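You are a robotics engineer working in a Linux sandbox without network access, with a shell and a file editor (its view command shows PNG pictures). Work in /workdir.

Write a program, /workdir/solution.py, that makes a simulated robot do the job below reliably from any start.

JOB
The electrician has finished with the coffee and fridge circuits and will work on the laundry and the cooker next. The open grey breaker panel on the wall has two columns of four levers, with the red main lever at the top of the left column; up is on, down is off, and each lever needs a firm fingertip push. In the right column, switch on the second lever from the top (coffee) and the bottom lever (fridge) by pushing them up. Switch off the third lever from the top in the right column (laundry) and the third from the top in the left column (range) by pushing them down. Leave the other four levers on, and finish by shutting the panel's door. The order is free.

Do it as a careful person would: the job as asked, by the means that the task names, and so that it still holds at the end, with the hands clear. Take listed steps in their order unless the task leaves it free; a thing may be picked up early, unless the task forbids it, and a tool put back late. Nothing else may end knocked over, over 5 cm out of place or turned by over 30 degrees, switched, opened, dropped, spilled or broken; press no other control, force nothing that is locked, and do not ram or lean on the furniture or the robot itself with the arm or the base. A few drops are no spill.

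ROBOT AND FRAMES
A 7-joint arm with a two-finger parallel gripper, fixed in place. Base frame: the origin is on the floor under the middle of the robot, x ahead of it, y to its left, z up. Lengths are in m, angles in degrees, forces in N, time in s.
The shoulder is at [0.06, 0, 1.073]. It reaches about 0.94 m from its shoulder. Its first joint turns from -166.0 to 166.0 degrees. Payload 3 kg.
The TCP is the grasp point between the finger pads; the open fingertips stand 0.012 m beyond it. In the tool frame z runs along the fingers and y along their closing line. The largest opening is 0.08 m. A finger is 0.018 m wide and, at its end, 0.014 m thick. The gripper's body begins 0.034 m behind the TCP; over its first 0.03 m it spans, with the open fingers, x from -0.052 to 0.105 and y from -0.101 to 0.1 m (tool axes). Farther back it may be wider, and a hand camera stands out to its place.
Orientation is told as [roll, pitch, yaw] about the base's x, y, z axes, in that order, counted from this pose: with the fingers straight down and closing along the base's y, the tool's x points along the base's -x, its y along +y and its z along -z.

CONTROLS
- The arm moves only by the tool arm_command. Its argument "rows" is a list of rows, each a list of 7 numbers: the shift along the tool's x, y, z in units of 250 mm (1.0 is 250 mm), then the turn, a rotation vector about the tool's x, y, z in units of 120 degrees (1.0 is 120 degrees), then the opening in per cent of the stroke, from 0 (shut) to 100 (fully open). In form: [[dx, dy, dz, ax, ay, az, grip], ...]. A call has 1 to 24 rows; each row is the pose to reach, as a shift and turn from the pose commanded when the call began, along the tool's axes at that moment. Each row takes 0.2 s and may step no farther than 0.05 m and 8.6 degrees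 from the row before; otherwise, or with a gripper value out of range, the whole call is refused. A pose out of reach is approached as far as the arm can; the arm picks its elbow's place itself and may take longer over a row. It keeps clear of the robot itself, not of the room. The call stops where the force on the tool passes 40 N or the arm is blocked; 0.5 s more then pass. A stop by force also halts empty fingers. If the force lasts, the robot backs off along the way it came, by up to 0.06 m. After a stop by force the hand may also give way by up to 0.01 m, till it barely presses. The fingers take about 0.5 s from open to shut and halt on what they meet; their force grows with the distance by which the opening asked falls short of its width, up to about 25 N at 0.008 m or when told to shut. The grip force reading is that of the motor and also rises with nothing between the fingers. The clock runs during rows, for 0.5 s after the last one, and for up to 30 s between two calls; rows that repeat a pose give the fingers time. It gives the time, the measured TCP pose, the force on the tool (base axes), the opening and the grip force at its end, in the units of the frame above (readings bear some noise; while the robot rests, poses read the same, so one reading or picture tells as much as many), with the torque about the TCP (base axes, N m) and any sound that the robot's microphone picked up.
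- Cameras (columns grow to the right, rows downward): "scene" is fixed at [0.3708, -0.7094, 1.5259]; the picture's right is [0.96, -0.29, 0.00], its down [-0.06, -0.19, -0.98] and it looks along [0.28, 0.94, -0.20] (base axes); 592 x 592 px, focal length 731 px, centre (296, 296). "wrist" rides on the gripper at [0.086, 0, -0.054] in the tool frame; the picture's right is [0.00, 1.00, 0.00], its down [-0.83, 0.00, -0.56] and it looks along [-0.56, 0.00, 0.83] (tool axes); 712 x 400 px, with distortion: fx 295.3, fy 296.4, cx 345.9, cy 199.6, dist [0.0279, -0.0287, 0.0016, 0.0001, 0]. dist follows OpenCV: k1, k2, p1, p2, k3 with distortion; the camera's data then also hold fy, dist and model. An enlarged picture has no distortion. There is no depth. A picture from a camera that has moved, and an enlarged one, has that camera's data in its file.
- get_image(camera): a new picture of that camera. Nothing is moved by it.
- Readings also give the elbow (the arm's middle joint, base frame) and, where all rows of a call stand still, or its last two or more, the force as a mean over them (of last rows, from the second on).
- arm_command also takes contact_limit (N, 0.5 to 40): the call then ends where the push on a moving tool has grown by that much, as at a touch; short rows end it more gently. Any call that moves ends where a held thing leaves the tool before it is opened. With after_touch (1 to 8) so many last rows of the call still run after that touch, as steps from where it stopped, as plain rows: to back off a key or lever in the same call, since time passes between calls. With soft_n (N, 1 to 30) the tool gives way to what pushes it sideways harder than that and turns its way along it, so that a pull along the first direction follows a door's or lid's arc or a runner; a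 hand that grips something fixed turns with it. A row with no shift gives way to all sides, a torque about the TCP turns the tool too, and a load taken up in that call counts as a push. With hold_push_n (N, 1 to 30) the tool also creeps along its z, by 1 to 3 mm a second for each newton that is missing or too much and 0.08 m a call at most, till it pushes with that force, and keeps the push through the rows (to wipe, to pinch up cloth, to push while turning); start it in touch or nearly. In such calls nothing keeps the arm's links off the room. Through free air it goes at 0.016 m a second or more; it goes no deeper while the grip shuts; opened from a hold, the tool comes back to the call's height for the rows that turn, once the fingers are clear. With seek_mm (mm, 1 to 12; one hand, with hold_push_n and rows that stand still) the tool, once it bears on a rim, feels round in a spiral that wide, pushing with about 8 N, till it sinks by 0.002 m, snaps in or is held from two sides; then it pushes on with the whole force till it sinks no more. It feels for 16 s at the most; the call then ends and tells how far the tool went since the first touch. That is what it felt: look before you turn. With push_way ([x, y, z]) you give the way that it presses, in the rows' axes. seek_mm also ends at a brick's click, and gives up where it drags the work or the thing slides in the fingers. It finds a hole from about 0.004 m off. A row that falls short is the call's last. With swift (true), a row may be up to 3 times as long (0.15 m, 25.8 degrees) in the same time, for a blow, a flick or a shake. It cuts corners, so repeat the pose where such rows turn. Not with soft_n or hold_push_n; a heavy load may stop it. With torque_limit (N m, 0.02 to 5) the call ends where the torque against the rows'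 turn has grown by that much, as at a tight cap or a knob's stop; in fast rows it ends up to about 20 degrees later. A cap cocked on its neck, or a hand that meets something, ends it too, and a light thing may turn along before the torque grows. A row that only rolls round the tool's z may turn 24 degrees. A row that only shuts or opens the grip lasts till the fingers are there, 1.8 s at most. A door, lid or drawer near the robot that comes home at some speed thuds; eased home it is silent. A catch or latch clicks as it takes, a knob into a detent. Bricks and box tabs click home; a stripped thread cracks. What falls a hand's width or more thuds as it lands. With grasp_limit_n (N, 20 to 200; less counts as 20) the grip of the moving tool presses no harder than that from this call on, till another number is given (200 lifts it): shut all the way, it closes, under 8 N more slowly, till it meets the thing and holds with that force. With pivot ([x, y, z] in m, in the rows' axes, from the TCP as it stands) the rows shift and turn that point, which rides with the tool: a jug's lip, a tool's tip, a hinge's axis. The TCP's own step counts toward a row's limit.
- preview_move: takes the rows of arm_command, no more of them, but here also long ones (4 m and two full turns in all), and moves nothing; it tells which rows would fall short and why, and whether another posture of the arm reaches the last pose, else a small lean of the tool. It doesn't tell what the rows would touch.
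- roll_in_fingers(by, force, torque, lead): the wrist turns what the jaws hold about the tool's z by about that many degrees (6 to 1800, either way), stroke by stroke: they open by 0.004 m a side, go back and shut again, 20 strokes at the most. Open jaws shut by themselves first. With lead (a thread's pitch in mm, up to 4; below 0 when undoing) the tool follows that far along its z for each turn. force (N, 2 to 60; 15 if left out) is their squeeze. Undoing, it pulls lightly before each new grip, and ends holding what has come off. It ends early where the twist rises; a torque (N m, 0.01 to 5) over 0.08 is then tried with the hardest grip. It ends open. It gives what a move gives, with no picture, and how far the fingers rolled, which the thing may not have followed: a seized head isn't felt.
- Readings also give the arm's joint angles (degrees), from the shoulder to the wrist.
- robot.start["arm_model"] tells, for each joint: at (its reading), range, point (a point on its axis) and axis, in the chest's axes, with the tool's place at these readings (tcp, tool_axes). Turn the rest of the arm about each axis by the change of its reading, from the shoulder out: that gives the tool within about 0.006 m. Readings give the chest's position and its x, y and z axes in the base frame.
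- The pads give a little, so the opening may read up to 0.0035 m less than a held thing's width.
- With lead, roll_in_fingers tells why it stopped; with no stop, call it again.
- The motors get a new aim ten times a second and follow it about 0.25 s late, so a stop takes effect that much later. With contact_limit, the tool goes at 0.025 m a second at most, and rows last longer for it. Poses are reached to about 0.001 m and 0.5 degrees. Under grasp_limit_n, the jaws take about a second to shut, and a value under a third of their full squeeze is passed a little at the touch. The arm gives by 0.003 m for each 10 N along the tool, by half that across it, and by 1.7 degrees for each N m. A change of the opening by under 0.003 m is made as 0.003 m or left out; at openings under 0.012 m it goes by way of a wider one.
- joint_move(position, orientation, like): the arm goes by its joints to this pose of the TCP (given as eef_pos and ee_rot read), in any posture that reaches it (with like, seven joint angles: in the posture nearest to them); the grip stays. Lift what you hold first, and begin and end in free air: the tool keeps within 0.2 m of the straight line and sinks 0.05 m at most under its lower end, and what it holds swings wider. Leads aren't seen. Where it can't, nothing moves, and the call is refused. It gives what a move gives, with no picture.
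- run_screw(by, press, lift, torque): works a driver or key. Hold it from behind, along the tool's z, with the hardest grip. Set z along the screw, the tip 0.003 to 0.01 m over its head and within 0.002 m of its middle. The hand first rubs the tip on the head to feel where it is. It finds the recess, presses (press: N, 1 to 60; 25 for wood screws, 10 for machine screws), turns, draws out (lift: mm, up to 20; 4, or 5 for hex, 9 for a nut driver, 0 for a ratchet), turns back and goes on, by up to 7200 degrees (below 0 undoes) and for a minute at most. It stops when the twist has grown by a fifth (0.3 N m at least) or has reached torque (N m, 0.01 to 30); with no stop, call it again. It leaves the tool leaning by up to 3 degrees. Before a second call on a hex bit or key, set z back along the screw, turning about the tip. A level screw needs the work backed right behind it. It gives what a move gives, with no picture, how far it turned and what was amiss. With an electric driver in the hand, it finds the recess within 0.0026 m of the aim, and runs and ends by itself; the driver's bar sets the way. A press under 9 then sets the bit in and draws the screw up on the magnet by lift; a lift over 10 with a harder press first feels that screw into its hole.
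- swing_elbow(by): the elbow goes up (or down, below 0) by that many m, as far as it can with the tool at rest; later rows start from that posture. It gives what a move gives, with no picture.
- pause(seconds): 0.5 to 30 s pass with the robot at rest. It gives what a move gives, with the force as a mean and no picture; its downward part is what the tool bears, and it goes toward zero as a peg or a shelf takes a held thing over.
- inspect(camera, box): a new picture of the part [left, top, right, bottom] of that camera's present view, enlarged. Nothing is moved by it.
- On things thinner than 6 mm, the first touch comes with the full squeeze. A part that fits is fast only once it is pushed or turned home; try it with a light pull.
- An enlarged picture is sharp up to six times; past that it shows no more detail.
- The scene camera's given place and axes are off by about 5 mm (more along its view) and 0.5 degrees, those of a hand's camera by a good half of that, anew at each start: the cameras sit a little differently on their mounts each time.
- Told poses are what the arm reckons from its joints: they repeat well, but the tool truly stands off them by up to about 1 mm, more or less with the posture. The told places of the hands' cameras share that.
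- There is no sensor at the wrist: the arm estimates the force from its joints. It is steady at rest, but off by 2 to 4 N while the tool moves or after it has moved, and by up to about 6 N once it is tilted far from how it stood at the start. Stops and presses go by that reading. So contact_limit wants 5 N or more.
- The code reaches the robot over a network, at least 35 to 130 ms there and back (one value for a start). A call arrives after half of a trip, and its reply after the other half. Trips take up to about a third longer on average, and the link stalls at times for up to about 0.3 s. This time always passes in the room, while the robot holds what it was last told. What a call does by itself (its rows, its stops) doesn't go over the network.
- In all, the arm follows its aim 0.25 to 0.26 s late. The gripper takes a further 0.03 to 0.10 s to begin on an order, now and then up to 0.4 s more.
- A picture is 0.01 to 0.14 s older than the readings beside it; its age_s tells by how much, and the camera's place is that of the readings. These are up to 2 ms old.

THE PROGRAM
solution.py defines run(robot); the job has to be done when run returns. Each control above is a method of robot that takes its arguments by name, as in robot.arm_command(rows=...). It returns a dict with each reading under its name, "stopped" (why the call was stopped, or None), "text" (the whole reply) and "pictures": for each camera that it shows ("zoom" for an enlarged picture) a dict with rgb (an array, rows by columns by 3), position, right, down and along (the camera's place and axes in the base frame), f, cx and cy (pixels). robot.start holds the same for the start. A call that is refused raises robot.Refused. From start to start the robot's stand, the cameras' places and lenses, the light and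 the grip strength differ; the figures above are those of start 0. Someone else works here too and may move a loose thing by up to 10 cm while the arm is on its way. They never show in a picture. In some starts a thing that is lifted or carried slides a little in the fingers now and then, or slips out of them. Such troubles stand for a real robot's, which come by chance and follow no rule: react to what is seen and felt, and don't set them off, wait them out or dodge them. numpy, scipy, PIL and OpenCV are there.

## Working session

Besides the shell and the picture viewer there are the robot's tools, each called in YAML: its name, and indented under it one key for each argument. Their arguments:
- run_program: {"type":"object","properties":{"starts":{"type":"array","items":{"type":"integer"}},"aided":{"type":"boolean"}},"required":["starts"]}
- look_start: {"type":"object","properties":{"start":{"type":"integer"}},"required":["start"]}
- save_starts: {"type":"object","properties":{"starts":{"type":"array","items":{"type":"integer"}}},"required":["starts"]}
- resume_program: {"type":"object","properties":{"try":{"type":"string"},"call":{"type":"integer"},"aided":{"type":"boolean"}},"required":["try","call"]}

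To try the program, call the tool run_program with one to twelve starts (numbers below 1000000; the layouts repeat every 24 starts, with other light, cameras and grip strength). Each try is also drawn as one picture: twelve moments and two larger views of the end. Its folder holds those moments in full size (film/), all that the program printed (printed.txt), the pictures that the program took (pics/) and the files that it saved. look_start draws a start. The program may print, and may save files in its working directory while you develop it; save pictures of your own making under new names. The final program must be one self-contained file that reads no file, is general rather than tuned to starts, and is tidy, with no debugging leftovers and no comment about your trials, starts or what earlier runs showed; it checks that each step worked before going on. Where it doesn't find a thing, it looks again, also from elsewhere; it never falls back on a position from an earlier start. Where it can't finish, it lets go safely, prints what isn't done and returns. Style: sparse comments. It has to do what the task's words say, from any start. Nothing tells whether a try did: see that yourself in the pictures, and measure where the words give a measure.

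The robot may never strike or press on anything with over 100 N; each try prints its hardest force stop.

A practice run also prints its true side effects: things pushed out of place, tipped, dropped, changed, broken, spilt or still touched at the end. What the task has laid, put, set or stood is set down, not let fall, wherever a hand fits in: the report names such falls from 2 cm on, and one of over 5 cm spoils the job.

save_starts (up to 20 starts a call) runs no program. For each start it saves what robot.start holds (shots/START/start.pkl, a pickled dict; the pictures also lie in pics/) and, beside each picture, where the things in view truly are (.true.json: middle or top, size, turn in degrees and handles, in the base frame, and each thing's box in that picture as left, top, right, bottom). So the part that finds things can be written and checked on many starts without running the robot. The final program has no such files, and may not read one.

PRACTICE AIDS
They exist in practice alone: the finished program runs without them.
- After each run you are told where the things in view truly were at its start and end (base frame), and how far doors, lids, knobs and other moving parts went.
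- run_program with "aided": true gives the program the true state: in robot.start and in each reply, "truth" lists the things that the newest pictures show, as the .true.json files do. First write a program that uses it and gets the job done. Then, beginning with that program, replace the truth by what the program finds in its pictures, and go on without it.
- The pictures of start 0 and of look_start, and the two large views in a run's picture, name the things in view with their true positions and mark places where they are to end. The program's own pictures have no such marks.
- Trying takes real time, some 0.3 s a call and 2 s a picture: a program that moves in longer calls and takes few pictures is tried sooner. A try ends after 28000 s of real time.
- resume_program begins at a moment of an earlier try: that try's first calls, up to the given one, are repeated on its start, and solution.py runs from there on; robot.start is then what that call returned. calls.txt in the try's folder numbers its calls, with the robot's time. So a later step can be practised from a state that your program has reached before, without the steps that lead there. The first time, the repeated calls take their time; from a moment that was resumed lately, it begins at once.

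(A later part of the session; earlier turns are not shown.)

```bash
cd /workdir && cat -n dev/final.py
```

```text
     1	"""Switches four breakers of an open wall panel with the fingertips, then shuts its door."""
     2	import cv2
     3	import numpy as np
     4	from scipy.ndimage import gaussian_filter, grey_closing, map_coordinates, maximum_filter
     5	from scipy.optimize import least_squares
     6	from scipy.spatial.transform import Rotation
     7	
     8	# Panel coordinates are (out of the wall, left, up), from the middle of the eight lever pivots.
     9	COLUMNS = {"left": 0.075, "right": -0.075}
    10	ROWS = {1: 0.15, 2: 0.05, 3: -0.05, 4: -0.15}
    11	PIVOTS = {(side, row): np.array([0.0, left, up])
    12	          for side, left in COLUMNS.items() for row, up in ROWS.items()}
    13	MAIN = ("left", 1)
    14	ON, OFF = 1, -1
    15	JOB = {("right", 2): ON, ("right", 4): ON, ("right", 3): OFF, ("left", 3): OFF}
    16	
    17	# The panel's make: rectangles as (middle from the pivot, half width, half height).
    18	PLATE = (np.array([0.0027, 0.0, 0.0]), 0.020, 0.028)
    19	LABEL = (np.array([0.0012, 0.0, -0.042]), 0.050, 0.0095)
    20	LEVER_LENGTH, LEVER_WIDTH, LEVER_THICKNESS = 0.031, 0.022, 0.008
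    21	LEVER_OVER, LEVER_AT_STOP = 10.0, 22.0
    22	HINGE = np.array([0.043, 0.162, 0.0])
    23	DOOR_WIDTH, DOOR_THICKNESS, DOOR_BOTTOM, DOOR_TOP = 0.323, 0.006, -0.225, 0.255
    24	BELOW_HANDLE, ABOVE_HANDLE, DOOR_OVERLAP = -0.135, 0.115, 0.021
    25	DOOR_SHUT = 2.0
    26	
    27	# Per direction: the fingers' dip, the fingertip's distance from the panel's face, and
    28	# its place along the push when clear of the lever and when the lever is at its stop.
    29	STROKES = {ON: (29.0, 0.017, -0.040, -0.0055), OFF: (18.0, 0.018, -0.033, -0.0015)}
    30	# The hand is turned so that its wide body clears the door and the rim.
    31	HAND_YAW = {"left": 15.0, "right": -8.0}
    32	STAND_OFF = 0.08
    33	SIDE_PLACES = ([0.29, -0.34, 0], [0.31, -0.30, 0.03], [0.27, -0.32, -0.02])
    34	
    35	SHOULDER = np.array([0.06, 0.0, 0.0])
    36	DETOUR_RADIUS = 0.36
    37	FINGERTIP, FINGER_SIDE, FINGER_CORNER = 0.012, 0.014, 0.004
    38	FINGERS_DOWN = np.diag([-1.0, 1.0, -1.0])
    39	UP = np.array([0.0, 0.0, 1.0])
    40	OPEN, SHUT = 100.0, 0.0
    41	
    42	
    43	class Trouble(Exception):
    44	    pass
    45	
    46	
    47	def unit(vectors):
    48	    return vectors / np.linalg.norm(vectors, axis=-1, keepdims=True)
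    49	
    50	
    51	def turn(axes, *degrees):
    52	    return Rotation.from_euler(axes, np.squeeze(degrees), degrees=True).as_matrix()
    53	
    54	
    55	def measured_pose(reading):
    56	    return np.array(reading["eef_pos"], float), turn("xyz", *reading["ee_rot"]) @ FINGERS_DOWN
    57	
    58	
    59	def difference(pose, other):
    60	    """Shift (base axes) and turn (tool axes, degrees) from one pose to another."""
    61	    return other[0] - pose[0], Rotation.from_matrix(pose[1].T @ other[1]).as_rotvec(degrees=True)
    62	
    63	
    64	def turned_by(axes, swing):
    65	    return axes @ Rotation.from_rotvec(swing, degrees=True).as_matrix()
    66	
    67	
    68	def round_shoulder(point):
    69	    """A base point as distance from the first joint's axis, bearing and height."""
    70	    x, y, z = point - SHOULDER
    71	    return np.array([np.hypot(x, y), np.degrees(np.arctan2(y, x)), z])
    72	
    73	
    74	def from_shoulder(radius, bearing, height):
    75	    return SHOULDER + turn("z", bearing) @ [radius, 0, height]
    76	
    77	
    78	class Arm:
    79	    def __init__(self, robot):
    80	        self.robot = robot
    81	        self.reading = robot.start
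    82	        self.pose = measured_pose(self.reading)
    83	        self.grip = OPEN
    84	        self.heard_click = False
    85	        camera = View(robot.start["pictures"]["wrist"])
    86	        self.camera_place = self.pose[1].T @ (camera.position - self.pose[0])
    87	        self.camera_axes = camera.axes @ self.pose[1]
    88	
    89	    def fingertip(self):
    90	        position, axes = measured_pose(self.reading)
    91	        return position + FINGERTIP * axes[:, 2]
    92	
    93	    def force(self):
    94	        return np.array(self.reading["force"], float)
    95	
    96	    def _divide(self, poses, step):
    97	        path, last = [], self.pose
    98	        for pose in poses:
    99	            shift, swing = difference(last, pose)
   100	            count = 1 + int(max(np.linalg.norm(shift) / step, np.linalg.norm(swing) / 7.0))
   101	            for part in np.arange(1, count + 1) / count:
   102	                path.append((last[0] + part * shift, turned_by(last[1], part * swing)))
   103	            last = pose
   104	        return path
   105	
   106	    def _row(self, pose):
   107	        shift, swing = difference(self.pose, pose)
   108	        return [*(self.pose[1].T @ shift / 0.25).tolist(), *(swing / 120.0).tolist(), self.grip]
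   109	
   110	    def follow(self, poses, step=0.04, slack=0.005, **options):
   111	        """Runs through the poses; False if stopped or left more than slack behind."""
   112	        path = self._divide(poses, step)
   113	        for first in range(0, len(path), 24):
   114	            part = path[first:first + 24]
   115	            self.reading = self.robot.arm_command(rows=[self._row(p) for p in part], **options)
   116	            self.heard_click |= "click" in self.reading["text"]
   117	            reached = measured_pose(self.reading)
   118	            shift, swing = difference(part[-1], reached)
   119	            if self.reading["stopped"] or np.linalg.norm(shift) > slack or np.linalg.norm(swing) > 5:
   120	                self.pose = reached
   121	                return False
   122	            self.pose = part[-1]
   123	        return True
   124	
   125	    def raise_elbow(self):
   126	        try:
   127	            self.reading = self.robot.swing_elbow(by=0.3)
   128	        except self.robot.Refused:
   129	            pass
   130	
   131	    def _detour(self, goal):
   132	        here, there = round_shoulder(self.pose[0]), round_shoulder(goal[0])
   133	        swing = difference(self.pose, goal)[1]
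   134	        detour = []
   135	        for part in (0.0, 0.33, 0.67):
   136	            radius, bearing, height = here + part * (there - here)
   137	            position = from_shoulder(max(radius, DETOUR_RADIUS), bearing, height)
   138	            detour.append((position, turned_by(self.pose[1], part * swing)))
   139	        return detour
   140	
   141	    def route(self, poses):
   142	        """A way to the first pose, straight or round the shoulder, that leaves all in reach."""
   143	        for detour in ([], self._detour(poses[0])):
   144	            preview = self.robot.preview_move(rows=[self._row(p) for p in detour + poses])
   145	            if "fall short" not in preview["text"]:
   146	                return detour + poses[:1]
   147	        return None
   148	
   149	    def reach(self, pose, *onward):
   150	        """Moves through free air, unless the pose or those onward are out of reach."""
   151	        for attempt in range(2):
   152	            if attempt:
   153	                self.raise_elbow()
   154	            route = self.route([pose, *onward])
   155	            if route is None:
   156	                continue
   157	            if self.follow(route + [pose] * 2):
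   158	                return True
   159	            if self.reading["stopped"]:
   160	                raise Trouble(f"the arm was stopped on its way ({self.reading['stopped']})")
   161	        return False
   162	
   163	    def travel(self, pose):
   164	        if not self.reach(pose):
   165	            raise Trouble("a pose is out of reach")
   166	
   167	    def look(self, place, target, roll=0.0):
   168	        """A wrist picture from a place, the camera hanging under the hand; None if out of reach."""
   169	        along = unit(target - place)
   170	        right = unit(np.cross(UP, along))
   171	        axes = turn("z", roll) @ np.array([right, np.cross(along, right), along])
   172	        tool = axes.T @ self.camera_axes
   173	        self.grip = OPEN
   174	        if not self.reach((place - tool @ self.camera_place, tool)):
   175	            return None
   176	        return View(self.robot.get_image(camera="wrist")["pictures"]["wrist"])
   177	
   178	    def back_off(self):
   179	        position, axes = self.pose = measured_pose(self.reading)
   180	        self.follow([(position - 0.08 * axes[:, 2], axes)], contact_limit=15)
   181	
   182	
   183	class View:
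   184	    def __init__(self, picture):
   185	        self.rgb = np.asarray(picture["rgb"], float)
   186	        self.position = np.asarray(picture["position"], float)
   187	        self.axes = np.array([picture["right"], picture["down"], picture["along"]], float)
   188	        self.focal = np.array([picture["f"], picture.get("fy", picture["f"])], float)
   189	        self.centre = np.array([picture["cx"], picture["cy"]], float)
   190	        self.dist = np.asarray(picture.get("dist", np.zeros(5)), float)
   191	        self.green = gaussian_filter(self.rgb[..., 1], 0.6)
   192	        self.shade = np.log(self.green + 20)
   193	
   194	    def project(self, points, mount):
   195	        """Pixels of base points; mount is the camera's error as rotation vector and shift."""
   196	        axes = Rotation.from_rotvec(mount[:3]).as_matrix() @ self.axes
   197	        local = (points - self.position) @ axes.T + mount[3:]
   198	        flat = np.clip(local[..., :2] / np.maximum(local[..., 2:], 1e-3), -1.5, 1.5)
   199	        x, y = flat[..., 0], flat[..., 1]
   200	        k1, k2, p1, p2, k3 = self.dist
   201	        r = x * x + y * y
   202	        gain = 1 + r * (k1 + r * (k2 + r * k3))
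   203	        bent = np.stack([x * gain + 2 * p1 * x * y + p2 * (r + 2 * x * x),
   204	                         y * gain + 2 * p2 * x * y + p1 * (r + 2 * y * y)], -1)
   205	        return np.where(np.abs(flat) < 1.5, bent * self.focal + self.centre, -1e3)
   206	
   207	    def ray(self, pixel):
   208	        matrix = np.diag([*self.focal, 1.0])
   209	        matrix[:2, 2] = self.centre
   210	        flat = cv2.undistortPoints(np.array([[pixel]], float), matrix, self.dist).ravel()
   211	        return unit(np.append(flat, 1.0) @ self.axes)
   212	
   213	    def red_spots(self):
   214	        red, other = self.rgb[..., 0], self.rgb[..., 1:].max(-1)
   215	        mask = (red > 1.9 * other) & (red > other + 25)
   216	        _, _, stats, middles = cv2.connectedComponentsWithStats(mask.astype(np.uint8))
   217	        areas = stats[1:, cv2.CC_STAT_AREA]
   218	        return [middles[1 + i] for i in np.argsort(-areas)[:25] if areas[i] >= 6]
   219	
   220	
   221	def sample(image, pixels):
   222	    return map_coordinates(image, [pixels[..., 1], pixels[..., 0]], order=1, cval=np.nan)
   223	
   224	
   225	def panel_axes(yaw):
   226	    return turn("z", yaw) @ np.diag([-1.0, 1.0, 1.0])
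   227	
   228	
   229	class Panel:
   230	    """The panel's middle and yaw, fitted together with the wrist camera's mounting error."""
   231	
   232	    def __init__(self, state):
   233	        self.state = np.array(state, float)
   234	        self.middle, self.yaw, self.mount = self.state[:3], self.state[3], self.state[4:]
   235	        self.axes = panel_axes(self.yaw)
   236	
   237	    def to_base(self, points):
   238	        return self.middle + np.asarray(points) @ self.axes.T
   239	
   240	    def from_base(self, points):
   241	        return (points - self.middle) @ self.axes
   242	
   243	    def pixels(self, view, points):
   244	        return view.project(self.to_base(points), self.mount)
   245	
   246	    def normals(self, view, points, tangents):
   247	        along = self.pixels(view, points + 1e-3 * tangents) - self.pixels(view, points) + 1e-9
   248	        return unit(along[..., ::-1] * [-1, 1])
   249	
   250	    def fingertip_pose(self, point, yaw, dip):
   251	        axes = turn("ZY", self.yaw + yaw, dip - 90) @ FINGERS_DOWN
   252	        return self.to_base(point) - FINGERTIP * axes[:, 2], axes
   253	
   254	    def views(self, arm, places, roll=0.0):
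   255	        """Yields a picture of the panel from each place that is in reach."""
   256	        for place in places:
   257	            view = arm.look(self.to_base(place), self.middle, roll)
   258	            if view is not None:
   259	                yield view
   260	
   261	
   262	def outline(rectangle, outside_brighter):
   263	    """Points, tangents and ways toward the brighter side on the rectangle round each pivot."""
   264	    middle, half_width, half_height = rectangle
   265	    halves = np.array([0.0, half_width, half_height])
   266	    left, up = np.eye(3)[1:]
   267	    edges = [(pivot + middle + (side * across + part * along) * halves, along,
   268	              side * across if outside_brighter else -side * across)
   269	             for pivot in PIVOTS.values() for across, along in ((left, up), (up, left))
   270	             for side in (-1, 1) for part in np.linspace(-0.8, 0.8, 5)]
   271	    return np.array(edges).transpose(1, 0, 2)
   272	
   273	
   274	PLATE_EDGES = outline(PLATE, True)
   275	ALL_EDGES = np.concatenate([PLATE_EDGES, outline(LABEL, False)], axis=1)
   276	
   277	
   278	def match_edges(panel, view, edges, reach):
   279	    """Seeks each edge within reach pixels: its pixel, its normal and whether it was found."""
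   280	    points, tangents, brighter = edges
   281	    expected = panel.pixels(view, points)
   282	    normals = panel.normals(view, points, tangents)
   283	    side = ((panel.pixels(view, points + 1e-3 * brighter) - expected) * normals).sum(1)
   284	    normals = normals * np.sign(side)[:, None]
   285	    offsets = np.linspace(-reach, reach, 61)
   286	    line = expected[:, None] + offsets[:, None] * normals[:, None]
   287	    step = 0.8 * normals[:, None]
   288	    rise = np.nan_to_num(sample(view.shade, line + step) - sample(view.shade, line - step))
   289	    best = rise.argmax(1)
   290	    found = (rise.max(1) > 0.06) & (best > 0) & (best < len(offsets) - 1)
   291	    return line[np.arange(len(line)), best], normals, found
   292	
   293	
   294	def fit_panel(panel, views):
   295	    """Fits plates and labels to all views; gives the panel and the worst view's share of hits."""
   296	    spread = np.repeat([0.006, 0.004], 3)
   297	    for edges, reach in ((PLATE_EDGES, 10), (PLATE_EDGES, 6), (PLATE_EDGES, 3),
   298	                         (ALL_EDGES, 2.5), (ALL_EDGES, 2)):
   299	        matches = [match_edges(panel, view, edges, reach) for view in views]
   300	        found = np.array([match[2] for match in matches])
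   301	
   302	        def misses(state):
   303	            trial = Panel(state)
   304	            return np.array([((trial.pixels(view, edges[0]) - pixels) * normals).sum(1)
   305	                             for view, (pixels, normals, _) in zip(views, matches)])
< truncated lines 307-310 >
...mbda s: np.append(weights * misses(s), s[4:] / spread), panel.state,
   310	                                method="lm", max_nfev=100)
   311	            panel = Panel(fit.x)
   312	            weights = found * 0.5 / np.hypot(1, 3 * misses(panel.state) / reach)
   313	    return panel, (found & (np.abs(misses(panel.state)) < 1.0)).mean(1).min()
   314	
   315	
   316	def guess_panel(view):
   317	    """Tries each red spot as the main lever, at all distances and yaws."""
   318	    offsets = np.array([[0, 0, 0.019], [0, 0, -0.019], [0, 0.038, -0.015], [0, -0.038, -0.015],
   319	                        LABEL[0] + [0, 0.035, 0], LABEL[0] - [0, 0.035, 0]])
   320	    probes = np.array([pivot + offsets for pivot in PIVOTS.values()])
   321	    whites = maximum_filter(view.shade, 3)
   322	    best_score, best = 0.1, None
   323	    for spot in view.red_spots():
   324	        levers = view.position + np.outer(np.geomspace(0.2, 1.1, 90), view.ray(spot))
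   325	        for yaw in np.arange(-30, 31, 6.0):
   326	            axes = panel_axes(yaw)
   327	            middles = np.concatenate([levers - axes @ (PIVOTS[MAIN] + [0.018, 0, rise])
   328	                                      for rise in (0.002, 0.008, 0.014)])
   329	            pixels = view.project(middles[:, None, None] + probes @ axes.T, np.zeros(6))
   330	            shade = sample(view.shade, pixels)
   331	            darker = shade[..., 2:4].min(-1) - shade[..., :2].max(-1)
   332	            brighter = sample(whites, pixels[..., 4:, :]).min(-1) - shade[..., 2:4].max(-1)
   333	            scores = np.nan_to_num(np.clip(np.minimum(darker, brighter), -0.3, 0.3)).mean(1)
   334	            if scores.max() > best_score:
   335	                best_score, best = scores.max(), Panel([*middles[scores.argmax()], yaw, *np.zeros(6)])
   336	    return best
   337	
   338	
   339	def find_panel(arm):
   340	    """Looks ahead and round about, then measures the panel from the front and the side."""
   341	    for bearing, height, rise in ((0, 1.38, 2), (40, 1.35, 0), (20, 1.35, 0), (-30, 1.38, 0),
   342	                                  (65, 1.38, 0), (10, 1.45, -20), (10, 1.45, 12)):
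   343	        place = from_shoulder(0.25, bearing, height)
   344	        first = arm.look(place, place + turn("ZY", bearing, -rise)[:, 0])
   345	        panel = first and guess_panel(first)
   346	        if panel is None:
   347	            continue
   348	        panel, hits = fit_panel(panel, [first])
   349	        if hits < 0.45:
   350	            continue
   351	        arm.raise_elbow()
   352	        # The rolled view lets the fit tell the camera's mounting error from the panel's height.
   353	        rolled = next(panel.views(arm, ([0.38, 0, 0], [0.33, 0, 0], [0.35, -0.1, 0]), roll=50), None)
   354	        side = next(panel.views(arm, ([0.31, -0.29, 0], *SIDE_PLACES)), None)
   355	        views = [view for view in (first, rolled, side) if view is not None]
   356	        panel, hits = fit_panel(panel, views)
   357	        if len(views) > 1 and hits >= 0.45:
   358	            return panel, views
   359	    raise Trouble("the breaker panel wasn't found")
   360	
   361	
   362	def read_lever(panel, view, lever):
   363	    """The lever's angle (up is positive) from its outline beside its plate; None if unclear."""
   364	    lefts, ups = np.meshgrid(np.arange(0.024, 0.064, 0.0005), np.arange(-0.030, 0.040, 0.0005))
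   365	    face = np.stack([np.zeros_like(lefts), lefts, ups], -1)
   366	    patch = sample(view.green, panel.pixels(view, PIVOTS[lever] + face))
   367	    if np.isnan(patch).any():
   368	        return None
   369	    background = grey_closing(patch, size=(61, 1), mode="constant", cval=255)
   370	    dark = np.maximum(0.9 - patch / np.maximum(background, 1), 0)
   371	    eye = panel.from_base(view.position) - PIVOTS[lever]
   372	    corners = np.array([[length, side * LEVER_WIDTH / 2, level * LEVER_THICKNESS / 2]
   373	                        for length in (0, LEVER_LENGTH) for side in (-1, 1) for level in (-1, 1)])
   374	    best_match, best = 0.55, None
   375	    for angle in np.arange(-30, 31, 1.0):
   376	        turned = corners @ turn("y", -angle).T
   377	        cast = eye + (turned - eye) * eye[0] / (eye[0] - turned[:, :1])
   378	        cells = np.round((cast[:, 1:] - face[0, 0, 1:]) / 0.0005).astype(np.int32)
   379	        shape = cv2.fillConvexPoly(np.zeros(patch.shape), cv2.convexHull(cells), 1.0)
   380	        match = (shape * dark).sum() / (np.linalg.norm(shape) * np.linalg.norm(dark) + 1e-9)
   381	        if match > best_match:
   382	            best_match, best = match, angle
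   383	    return best
   384	
   385	
   386	def read_levers(arm, panel, views):
   387	    """Reads all levers from the side, from further places if need be; refreshes the fit too."""
   388	    angles = dict.fromkeys(PIVOTS)
   389	    for view in panel.views(arm, SIDE_PLACES):
   390	        refitted, hits = fit_panel(panel, views + [view])
   391	        if hits < 0.45:
   392	            continue
   393	        panel = refitted
   394	        angles.update({lever: read_lever(panel, view, lever) for lever in PIVOTS if angles[lever] is None})
   395	        if None not in angles.values():
   396	            break
   397	    return panel, angles
   398	
   399	
   400	def push_lever(arm, panel, lever, way, deeper):
   401	    """Pushes a lever in small steps; True if it was felt to reach its stop."""
   402	    dip, depth, travel, stop = STROKES[way]
   403	    depth -= deeper
   404	    outward = panel.axes[:, 0]
   405	
   406	    def pose(out, along):
   407	        return panel.fingertip_pose(PIVOTS[lever] + [out, 0, way * along], HAND_YAW[lever[0]], dip)
   408	
   409	    def progress():
   410	        return way * (panel.from_base(arm.fingertip()) - PIVOTS[lever])[2]
   411	
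   412	    arm.grip = SHUT
   413	    arm.travel(pose(STAND_OFF, travel))
   414	    if not arm.follow([pose(depth, travel)], contact_limit=12):
   415	        arm.travel(pose(STAND_OFF, travel))
   416	        return False
   417	
   418	    idle, out, reached = arm.force(), depth, progress()
   419	    stalls, at_stop = 0, False
   420	    while travel < stop + 0.030 and reached < stop + 0.008:
   421	        travel += 0.0025
   422	        moving = arm.follow([pose(out, travel)] * 3, slack=0.04)
   423	        before, reached = reached, progress()
   424	        stalls = stalls + 1 if reached - before < 0.0006 else 0
   425	        firm = stalls > 1 or stalls > 0 and np.linalg.norm(arm.force()) > 27
   426	        at_stop = reached > stop - 0.006 and (firm or not moving)
   427	        if at_stop or not moving:
   428	            break
   429	        # The lever's end swings out from the wall; giving way to it keeps the force low.
   430	        out = np.clip(out + 0.00015 * (arm.force() - idle) @ outward, depth, depth + 0.005)
   431	    arm.follow([pose(out, reached - 0.005)] * 2, step=0.006)
   432	    arm.travel(pose(STAND_OFF, reached - 0.005))
   433	    return at_stop
   434	
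   435	
   436	def lever_name(lever):
   437	    return f"lever {lever[1]} of the {lever[0]} column"
   438	
   439	
   440	def is_switched(way, angle, stop_felt):
   441	    """A felt stop wants the picture only to agree; without it the picture has to show the stop."""
   442	    if angle is None:
   443	        return stop_felt
   444	    return way * angle >= (LEVER_OVER if stop_felt else LEVER_AT_STOP)
   445	
   446	
   447	def switch_levers(arm, panel, views):
   448	    pending, felt = list(JOB), {}
   449	    for deeper in (0.0, -0.002, 0.002):
   450	        for lever in pending:
   451	            felt[lever] = push_lever(arm, panel, lever, JOB[lever], deeper)
   452	        panel, angles = read_levers(arm, panel, views)
   453	        pending = [lever for lever, way in JOB.items() if not is_switched(way, angles[lever], felt[lever])]
   454	        if not pending:
   455	            break
   456	    else:
   457	        raise Trouble("not switched: " + ", ".join(map(lever_name, pending)))
   458	    for lever, angle in angles.items():
   459	        if lever not in JOB and angle is not None and angle < 0:
   460	            print(f"Not as asked: {lever_name(lever)} looks off.")
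   461	    return panel
   462	
   463	
   464	def door_point(angle, radius, height, outside=0.0):
   465	    """A point of the door, opened by angle, that far from its outer face."""
   466	    sin, cos = np.sin(np.radians(angle)), np.cos(np.radians(angle))
   467	    along, outward = np.array([sin, -cos, 0]), np.array([cos, sin, 0])
   468	    return HINGE + np.multiply.outer(radius, along) + np.multiply.outer(height, UP) + outside * outward
   469	
   470	
   471	def read_door(panel, view, least):
   472	    """The door's angle from its top, bottom and free edges; None if they don't show."""
   473	    parts = np.linspace(0.1, 0.95, 48)
   474	    radii = np.array([parts, parts, np.ones_like(parts)]) * DOOR_WIDTH
   475	    heights = DOOR_BOTTOM + (DOOR_TOP - DOOR_BOTTOM) * np.array([0 * parts, 0 * parts + 1, parts])
   476	    best_score, best = 0.45, None
   477	    for angle in np.arange(least, 150, 0.25):
   478	        points = door_point(angle, radii, heights, -DOOR_THICKNESS / 2)
   479	        pixels = panel.pixels(view, points)
   480	        step = 1.5 * panel.normals(view, points, unit(points[:, -1:] - points[:, :1]))
   481	        change = np.nan_to_num(sample(view.shade, pixels + step) - sample(view.shade, pixels - step))
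   482	        contrast = np.abs(change.reshape(-1, 6).mean(1))
   483	        score = (contrast / (contrast + 0.06)).mean()
   484	        if score > best_score:
   485	            best_score, best = score, angle
   486	    return best
   487	
   488	
   489	def look_at_door(arm, panel, least):
   490	    for view in panel.views(arm, (SIDE_PLACES[0], [0.41, -0.36, 0.015], [0.45, -0.05, 0.04])):
   491	        angle = read_door(panel, view, least)
   492	        if angle is not None:
   493	            return angle
   494	    return None
   495	
   496	
   497	class DoorPush:
   498	    """The hand's poses for shutting the door; yaw and dip hold while the door is wide open."""
   499	
   500	    def __init__(self, panel, height, yaw, dip):
   501	        self.panel, self.height, self.yaw, self.dip = panel, height, yaw, dip
   502	
   503	    def pose(self, angle, gap=0.0, back=0.0, left=0.0):
   504	        """The fingers on the door's face, or round its edge while it is open past their line."""
   505	        yaw = np.interp(angle, [20, 60], [0, self.yaw])
   506	        dip = np.interp(angle, [30, 90], [25, self.dip])
   507	        past = np.radians(angle + yaw - 90)
   508	        hook, lean = max(past, 0), min(past, 0)
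   509	        apart = gap + FINGER_SIDE * np.cos(lean) - FINGER_CORNER * np.sin(lean)
   510	        radius = DOOR_WIDTH - DOOR_OVERLAP * np.cos(hook) + apart * np.sin(hook)
   511	        outside = DOOR_OVERLAP * np.sin(hook) + apart * np.cos(hook)
   512	        point = door_point(angle, radius, self.height, outside)
   513	        return self.panel.fingertip_pose(point + turn("z", -yaw) @ [back, left, 0], yaw, dip)
   514	
   515	    def entry(self, angle):
   516	        return [self.pose(angle, 0.02, back=0.07, left=-0.15), self.pose(angle, 0.02, back=0.06),
   517	                self.pose(angle, 0.02)]
   518	
   519	    def sweep(self, start, end, step):
   520	        return [self.pose(angle) for angle in np.arange(start, end, -step)]
   521	
   522	    def whole(self, angle):
   523	        return self.entry(angle) + self.sweep(angle, 0, 12) + [self.pose(0)]
   524	
   525	
   526	def door_pushes(panel, angle):
   527	    """Yields ways to hold the hand, beginning with the easiest for the arm."""
   528	    bearing = round_shoulder(panel.to_base(door_point(angle, DOOR_WIDTH, 0.0)))[1]
   529	    heights = (BELOW_HANDLE, ABOVE_HANDLE) if bearing > 60 else (ABOVE_HANDLE, BELOW_HANDLE)
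   530	    for dip in (25, 10):
   531	        for yaw in sorted((-30, -15, 0, 10, 20, 30), key=lambda yaw: abs(yaw - bearing + 58)):
   532	            for height in heights:
   533	                yield DoorPush(panel, height, yaw, dip)
   534	
   535	
   536	def push_door(arm, push, angle):
   537	    """Swings the door to; True if its catch clicked or it was pressed home."""
   538	    def from_hinge():
   539	        return push.panel.from_base(arm.fingertip()) - HINGE
   540	
   541	    arm.grip, arm.heard_click = SHUT, False
   542	    if not arm.reach(*push.whole(angle)):
   543	        return False
   544	    swung = (arm.follow(push.entry(angle)[1:], step=0.02)
   545	             and arm.follow(push.sweep(angle, 20, 3), step=0.02)
   546	             and arm.follow(push.sweep(min(angle, 20), 4, 1.5), step=0.01))
   547	    if not swung:
   548	        out, left, _ = from_hinge()
   549	        arm.back_off()
   550	        arm.reach(push.entry(np.degrees(np.arctan2(out, -left)))[0])
   551	        return False
   552	    arm.follow([push.pose(0, 0.003)] * 3, step=0.002, contact_limit=12)
   553	    home = arm.heard_click
   554	    for limit in (8, 28):
   555	        if not home:
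   556	            arm.follow([push.pose(0, -0.010)], step=0.0006, contact_limit=limit)
   557	            home = arm.heard_click or from_hinge()[0] < FINGER_CORNER + 0.003
   558	    arm.back_off()
   559	    return home
   560	
   561	
   562	def shut_door(arm, panel):
   563	    angle = look_at_door(arm, panel, least=45)
   564	    if angle is None:
   565	        raise Trouble("the open door can't be seen")
   566	    pushes = door_pushes(panel, angle)
   567	    for _ in range(5):
   568	        arm.raise_elbow()
   569	        push = next((push for push in pushes if arm.route(push.whole(angle))), None)
   570	        if push is None:
   571	            raise Trouble("the door is out of reach")
   572	        home = push_door(arm, push, angle)
   573	        angle = look_at_door(arm, panel, least=0)
   574	        if home and (angle is None or angle <= DOOR_SHUT):
   575	            return
   576	        if angle is None:
   577	            raise Trouble("the door didn't go home and can't be seen")
   578	    raise Trouble(f"the door isn't home; it looks open by {angle:.0f} degrees")
   579	
   580	
   581	def run(robot):
   582	    arm = Arm(robot)
   583	    remaining = "switching the levers and shutting the door"
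   584	    try:
   585	        panel, views = find_panel(arm)
   586	        panel = switch_levers(arm, panel, views)
   587	        remaining = "shutting the door"
   588	        shut_door(arm, panel)
   589	        print("Done: coffee and fridge are on, laundry and range are off, the door is shut.")
   590	    except (Trouble, robot.Refused) as trouble:
   591	        print(f"Not done: {remaining}. Reason: {trouble}")
   592	        try:
   593	            arm.back_off()
   594	        except robot.Refused:
   595	            pass
```

```bash
cd /workdir && cat dev/debug_tail.py; echo -------; cat dev/fault_tail.py; echo ------; cat dev/margins.py; ls runs | tail -30
```

```text
import pickle as _pk
_log = []
def _wrap(name, show):
    inner = globals()[name]
    def outer(*a, **k):
        r = inner(*a, **k)
        show(a, r)
        return r
    globals()[name] = outer
_wrap("fit_panel", lambda a, r: print("fit", len(a[1]), "%.4f %.4f %.4f %.2f" % tuple(r[0].state[:4]), "hits %.2f" % r[1]))
_wrap("read_levers", lambda a, r: print("levers", [None if v is None else int(v) for v in r[1].values()]))
_wrap("read_door", lambda a, r: (print("door", r), _log.append(("door", a[0].state, len(_pics) - 1))))
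_wrap("push_lever", lambda a, r: print("push", a[2], r, "max force %.1f" % _mx.pop("f", 0)))
_wrap("push_door", lambda a, r: print("push_door", a[1].height, a[1].yaw, a[1].dip, r, a[0].reading["joint angles"], "max force %.1f" % _mx.pop("f", 0)))
_pics, _mx = [], {}
class _Spy:
    def __init__(self, robot):
        self._r = robot
        self.f = open("trace.txt", "w")
    def __getattr__(self, name):
        thing = getattr(self._r, name)
        if name in ("start", "Refused"):
            return thing
        def call(**k):
            r = thing(**k)
            if name == "preview_move":
                print(name, r["text"], file=self.f, flush=True)
                if "fall short" in r["text"]: print("   preview", r["text"][18:120])
            elif name == "get_image":
                _pics.append(r["pictures"][k["camera"]])
            else:
                _mx["f"] = max(_mx.get("f", 0), np.linalg.norm(r["force"]))
                odd = [l for l in r["text"].split("\n") if l.split(":")[0] not in ("t","eef_pos","ee_rot","force","torque","opening","gripper_force","joint angles","elbow","chest position","chest axes","mean force") and not l.startswith("joints allow")]
                print(name, r["t"], r["eef_pos"], r["force"], r["joint angles"], r["elbow"], odd, file=self.f, flush=True)
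                odd = [o for o in odd if not o.startswith("stops so far") and name != "swing_elbow"]
                if odd: print("  ", name, r["t"], r["eef_pos"], [o[:90] for o in odd])
            return r
        return call
_run = run
def run(robot):
    _run(_Spy(robot))
    _pk.dump((_pics, _log), open("data.pkl", "wb"))
-------

# fault injection: first sweep is cut short, clicks are not heard, first push of each 'up' lever misses
_state = {"cut": True, "miss": True}
_follow = Arm.follow
def _f(self, poses, **k):
    if _state["cut"] and k.get("step") == 0.02 and len(poses) > 20:
        _state["cut"] = False
        _follow(self, poses[:_state["n"]], **k)
        print("   cut at", self.reading["eef_pos"])
        return False
    r = _follow(self, poses, **k)
    self.heard_click = False
    return r
Arm.follow = _f
_pl = push_lever
def push_lever(arm, panel, lever, way, deeper):
    if deeper == 0 and lever in (("right", 2), ("left", 3)):
        return _pl(arm, panel, lever, way, -0.022)
    return _pl(arm, panel, lever, way, deeper)
_run2 = run
def run(robot):
    _state["n"] = 4 + int(abs(robot.start["eef_pos"][1]) * 1e4) % 26
    print("cut after", _state["n"])
    _run2(robot)
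------
import re,sys,glob,ast,numpy as np
RG=np.array([[-164.0, 164.0], [-99.0, 99.0], [-164.0, 164.0], [6.0, 174.0], [-164.0, 164.0], [-33.0, 179.0], [-209.0, 119.0]])
for d in sys.argv[1:]:
    Q=[];T=[];E=[]
    for l in open(d+'/trace.txt'):
        if l.startswith('preview'): continue
        a=re.findall(r'\[[^\]]*\]',l)
        Q.append(ast.literal_eval(a[2]));T.append(float(l.split()[1]));E.append(ast.literal_eval(a[3]))
    Q=np.array(Q);m=np.minimum(Q-RG[:,0],RG[:,1]-Q);E=np.array(E)
    print(d,'margins',m.min(0).round(0).astype(int),'at',[int(T[i]) for i in m.argmin(0)],'elbow x max %.2f z min %.2f'%(E[:,0].max(),E[:,2].min()))
005_start3
005_start4
005_start5
006_start12
006_start13
006_start14
006_start15
006_start16
006_start17
006_start18
006_start4
010_start14
011_start14
012_start14
013_start1
013_start14
013_start3
013_start38
014_start14
015_start14
016_start38
017_start14
017_start25
017_start30
017_start38
017_start62
018_start14
018_start6
018_start62
018_start7
```

```bash
cd /workdir && sed -n 304,312p dev/final.py; for s in 14 62 6 7; do echo == $s; cat runs/018_start$s/printed.txt | tail -30; done; ls runs/018_start62 runs/018_start62/film
```

```text
            return np.array([((trial.pixels(view, edges[0]) - pixels) * normals).sum(1)
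                             for view, (pixels, normals, _) in zip(views, matches)])

        weights = found * 0.5
        for _ in range(3):
            fit = least_squares(lambda s: np.append(weights * misses(s), s[4:] / spread), panel.state,
                                method="lm", max_nfev=100)
            panel = Panel(fit.x)
            weights = found * 0.5 / np.hypot(1, 3 * misses(panel.state) / reach)
== 14
cut after 14
fit 1 0.5281 0.2979 1.3334 0.00 hits 0.76
fit 3 0.5285 0.3010 1.3333 0.28 hits 0.77
push ('right', 2) False max force 5.4
push ('right', 4) True max force 30.8
push ('right', 3) True max force 27.7
push ('left', 3) False max force 5.8
fit 4 0.5282 0.3011 1.3330 0.19 hits 0.77
levers [27, 23, 24, 26, 27, -26, -27, 24]
push ('right', 2) True max force 32.8
push ('left', 3) True max force 30.2
fit 4 0.5292 0.3014 1.3337 0.22 hits 0.74
levers [27, 23, -26, 25, 29, 25, -25, 25]
door 119.5
   cut at [0.1735, 0.4253, 1.2033]
push_door -0.135 20 25 False [68.1, -69.3, 26.2, 165.2, -39.7, 54.7, 80.9] max force 5.5
door 75.5
   preview row 1, 2, 3, 4, 5, 6, 7 (row 1: the arm would meet the robot's body; short by 0.067 m and 7.0 degrees;
   preview row 4, 5, 6, 7, 8, 9 (row 4: the arm would meet the robot's body; short by 0.045 m and 3.0 degrees; an
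   preview row 1, 2 (row 1: joint 2 at its end (1 is at the shoulder); short by 0.21 m and 26.0 degrees; another 
   preview row 1, 2 (row 1: joint 2 at its end (1 is at the shoulder); short by 0.21 m and 26.0 degrees; another 
   arm_command 233.5 [0.4676, 0.1609, 1.2051] ['heard: click']
   arm_command 236.6 [0.4718, 0.1609, 1.2053] ['stopped in row 13: the force on the tool changed by as much as was asked; the commanded po']
push_door -0.135 10 25 True [40.5, -60.4, -7.2, 161.3, -69.8, 38.7, 75.6] max force 4.3
door 0.5
Done: coffee and fridge are on, laundry and range are off, the door is shut.
== 62
cut after 24
fit 1 0.5344 0.3009 1.3330 -0.00 hits 0.80
fit 3 0.5324 0.2997 1.3362 -0.06 hits 0.81
push ('right', 2) False max force 2.6
push ('right', 4) True max force 31.0
push ('right', 3) True max force 28.3
push ('left', 3) False max force 2.1
fit 4 0.5317 0.2996 1.3357 -0.10 hits 0.81
levers [21, 22, 24, 26, 27, -24, -26, 25]
push ('right', 2) True max force 26.5
push ('left', 3) True max force 32.6
fit 4 0.5319 0.2995 1.3358 -0.10 hits 0.80
levers [22, 23, -28, 26, 27, 25, -25, 25]
door 119.75
   cut at [0.2358, 0.2792, 1.2045]
push_door -0.135 20 25 False [140.0, -98.9, 3.1, 172.7, -67.2, 127.0, 88.2] max force 2.5
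   preview row 1 (row 1: joint 1, 2 at its end (1 is at the shoulder); short by 0.22 m and 32.0 degrees; another 
   arm_command 211.1 [0.2754, 0.2354, 1.2061] ['stopped in row 6: the force on the tool passed its limit at 145 N (the readings are from a']
Not done: shutting the door. Reason: the arm was stopped on its way (stopped in row 6: the force on the tool passed its limit at 145 N (the readings are from after the stop); the commanded pose is now the measured one)
== 6
push ('right', 2) False max force 8.1
push ('right', 4) True max force 23.3
push ('right', 3) True max force 32.2
push ('left', 3) False max force 10.3
fit 4 0.7812 -0.0005 1.3340 0.04 hits 0.89
levers [21, 25, 24, 25, 24, -24, -23, 25]
push ('right', 2) True max force 26.3
push ('left', 3) True max force 30.9
fit 4 0.7812 -0.0005 1.3339 0.03 hits 0.87
levers [21, 21, -23, 25, 24, 19, -23, 25]
door 120.0
   cut at [0.4468, 0.2742, 1.4516]
push_door 0.115 -15 25 False [8.8, -58.1, 21.8, 128.6, -25.4, 58.1, 47.9] max force 10.1
door 106.0
   arm_command 242.5 [0.719, -0.1405, 1.2043] ['heard: click']
   arm_command 245.1 [0.7222, -0.1406, 1.2046] ['stopped in row 10: the force on the tool changed by as much as was asked; the commanded po']
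push_door -0.135 -15 25 True [106.6, 1.5, -136.6, 112.0, -103.8, -28.2, 92.5] max force 8.2
   preview row 1 (row 1: joint 6, 7 at its end (1 is at the shoulder); short by 0.17 m and 40.0 degrees; another 
   preview row 2, 3, 4 (row 2: joint 6, 7 at its end (1 is at the shoulder); short by 0.029 m and 7.0 degrees; an
   preview row 1 (row 1: joint 6, 7 at its end (1 is at the shoulder); short by 0.17 m and 40.0 degrees; another 
   preview row 2, 3, 4 (row 2: joint 6, 7 at its end (1 is at the shoulder); short by 0.029 m and 7.0 degrees; an
   preview row 1 (row 1: joint 3, 6 at its end (1 is at the shoulder); short by 0.28 m and 39.0 degrees; another 
   preview row 2, 3, 4 (row 2: joint 6, 7 at its end (1 is at the shoulder); short by 0.043 m and 6.0 degrees; an
   preview row 1 (row 1: joint 3, 6 at its end (1 is at the shoulder); short by 0.28 m and 39.0 degrees; another 
   preview row 2, 3, 4 (row 2: joint 6, 7 at its end (1 is at the shoulder); short by 0.043 m and 6.0 degrees; an
   preview row 1 (row 1: joint 3, 6 at its end (1 is at the shoulder); short by 0.243 m and 12.0 degrees; another
   preview row 2, 3, 4 (row 2: joint 3, 6 at its end (1 is at the shoulder); short by 0.04 m and 2.0 degrees; ano
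   preview row 1 (row 1: joint 3, 6 at its end (1 is at the shoulder); short by 0.243 m and 12.0 degrees; another
   preview row 2, 3, 4 (row 2: joint 3, 6 at its end (1 is at the shoulder); short by 0.04 m and 2.0 degrees; ano
Done: coffee and fridge are on, laundry and range are off, the door is shut.
== 7
push ('right', 2) False max force 4.3
push ('right', 4) True max force 31.1
push ('right', 3) True max force 24.2
push ('left', 3) False max force 2.9
fit 4 0.7803 0.1010 1.3353 0.05 hits 0.82
levers [21, 21, 22, 24, 25, -25, -27, 25]
push ('right', 2) True max force 30.7
push ('left', 3) True max force 19.0
fit 4 0.7803 0.1010 1.3353 0.03 hits 0.82
levers [21, 21, -25, 24, 27, 23, -27, 24]
door 119.25
   cut at [0.427, 0.2278, 1.4556]
push_door 0.115 -15 25 False [12.1, -65.8, 16.9, 133.0, -25.9, 60.3, 44.0] max force 3.2
door 77.5
   arm_command 231.9 [0.7189, -0.0382, 1.2046] ['heard: click']
   arm_command 234.5 [0.722, -0.0381, 1.2049] ['stopped in row 10: the force on the tool changed by as much as was asked; the commanded po']
push_door -0.135 -15 25 True [96.6, 17.0, -121.8, 119.6, -91.2, -29.6, 94.2] max force 2.9
   preview row 1 (row 1: joint 3, 6 at its end (1 is at the shoulder); short by 0.175 m and 42.0 degrees; another
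   preview row 2, 3, 4 (row 2: joint 3, 6 at its end (1 is at the shoulder); short by 0.033 m and 8.0 degrees; an
   preview row 1 (row 1: joint 3, 6 at its end (1 is at the shoulder); short by 0.175 m and 42.0 degrees; another
   preview row 2, 3, 4 (row 2: joint 3, 6 at its end (1 is at the shoulder); short by 0.033 m and 8.0 degrees; an
   preview row 1 (row 1: joint 3, 6 at its end (1 is at the shoulder); short by 0.25 m and 36.0 degrees; another 
   preview row 2, 3, 4 (row 2: joint 3, 6 at its end (1 is at the shoulder); short by 0.053 m and 7.0 degrees; an
   preview row 1 (row 1: joint 3, 6 at its end (1 is at the shoulder); short by 0.25 m and 36.0 degrees; another 
   preview row 2, 3, 4 (row 2: joint 3, 6 at its end (1 is at the shoulder); short by 0.053 m and 7.0 degrees; an
   preview row 1 (row 1: joint 6, 7 at its end (1 is at the shoulder); short by 0.231 m and 12.0 degrees; another
   preview row 2, 3, 4 (row 2: joint 6, 7 at its end (1 is at the shoulder); short by 0.034 m and 2.0 degrees; an
   preview row 1 (row 1: joint 6, 7 at its end (1 is at the shoulder); short by 0.231 m and 12.0 degrees; another
   preview row 2, 3, 4 (row 2: joint 6, 7 at its end (1 is at the shoulder); short by 0.034 m and 2.0 degrees; an
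Done: coffee and fridge are on, laundry and range are off, the door is shut.
runs/018_start62:
calls.txt
data.pkl
film
film.png
pics
printed.txt
solution.py
trace.txt

runs/018_start62/film:
00_0s.png
01_18s.png
02_36s.png
03_47s.png
04_65s.png
05_82s.png
06_100s.png
07_119s.png
08_143s.png
09_160s.png
10_189s.png
11_215s.png
```

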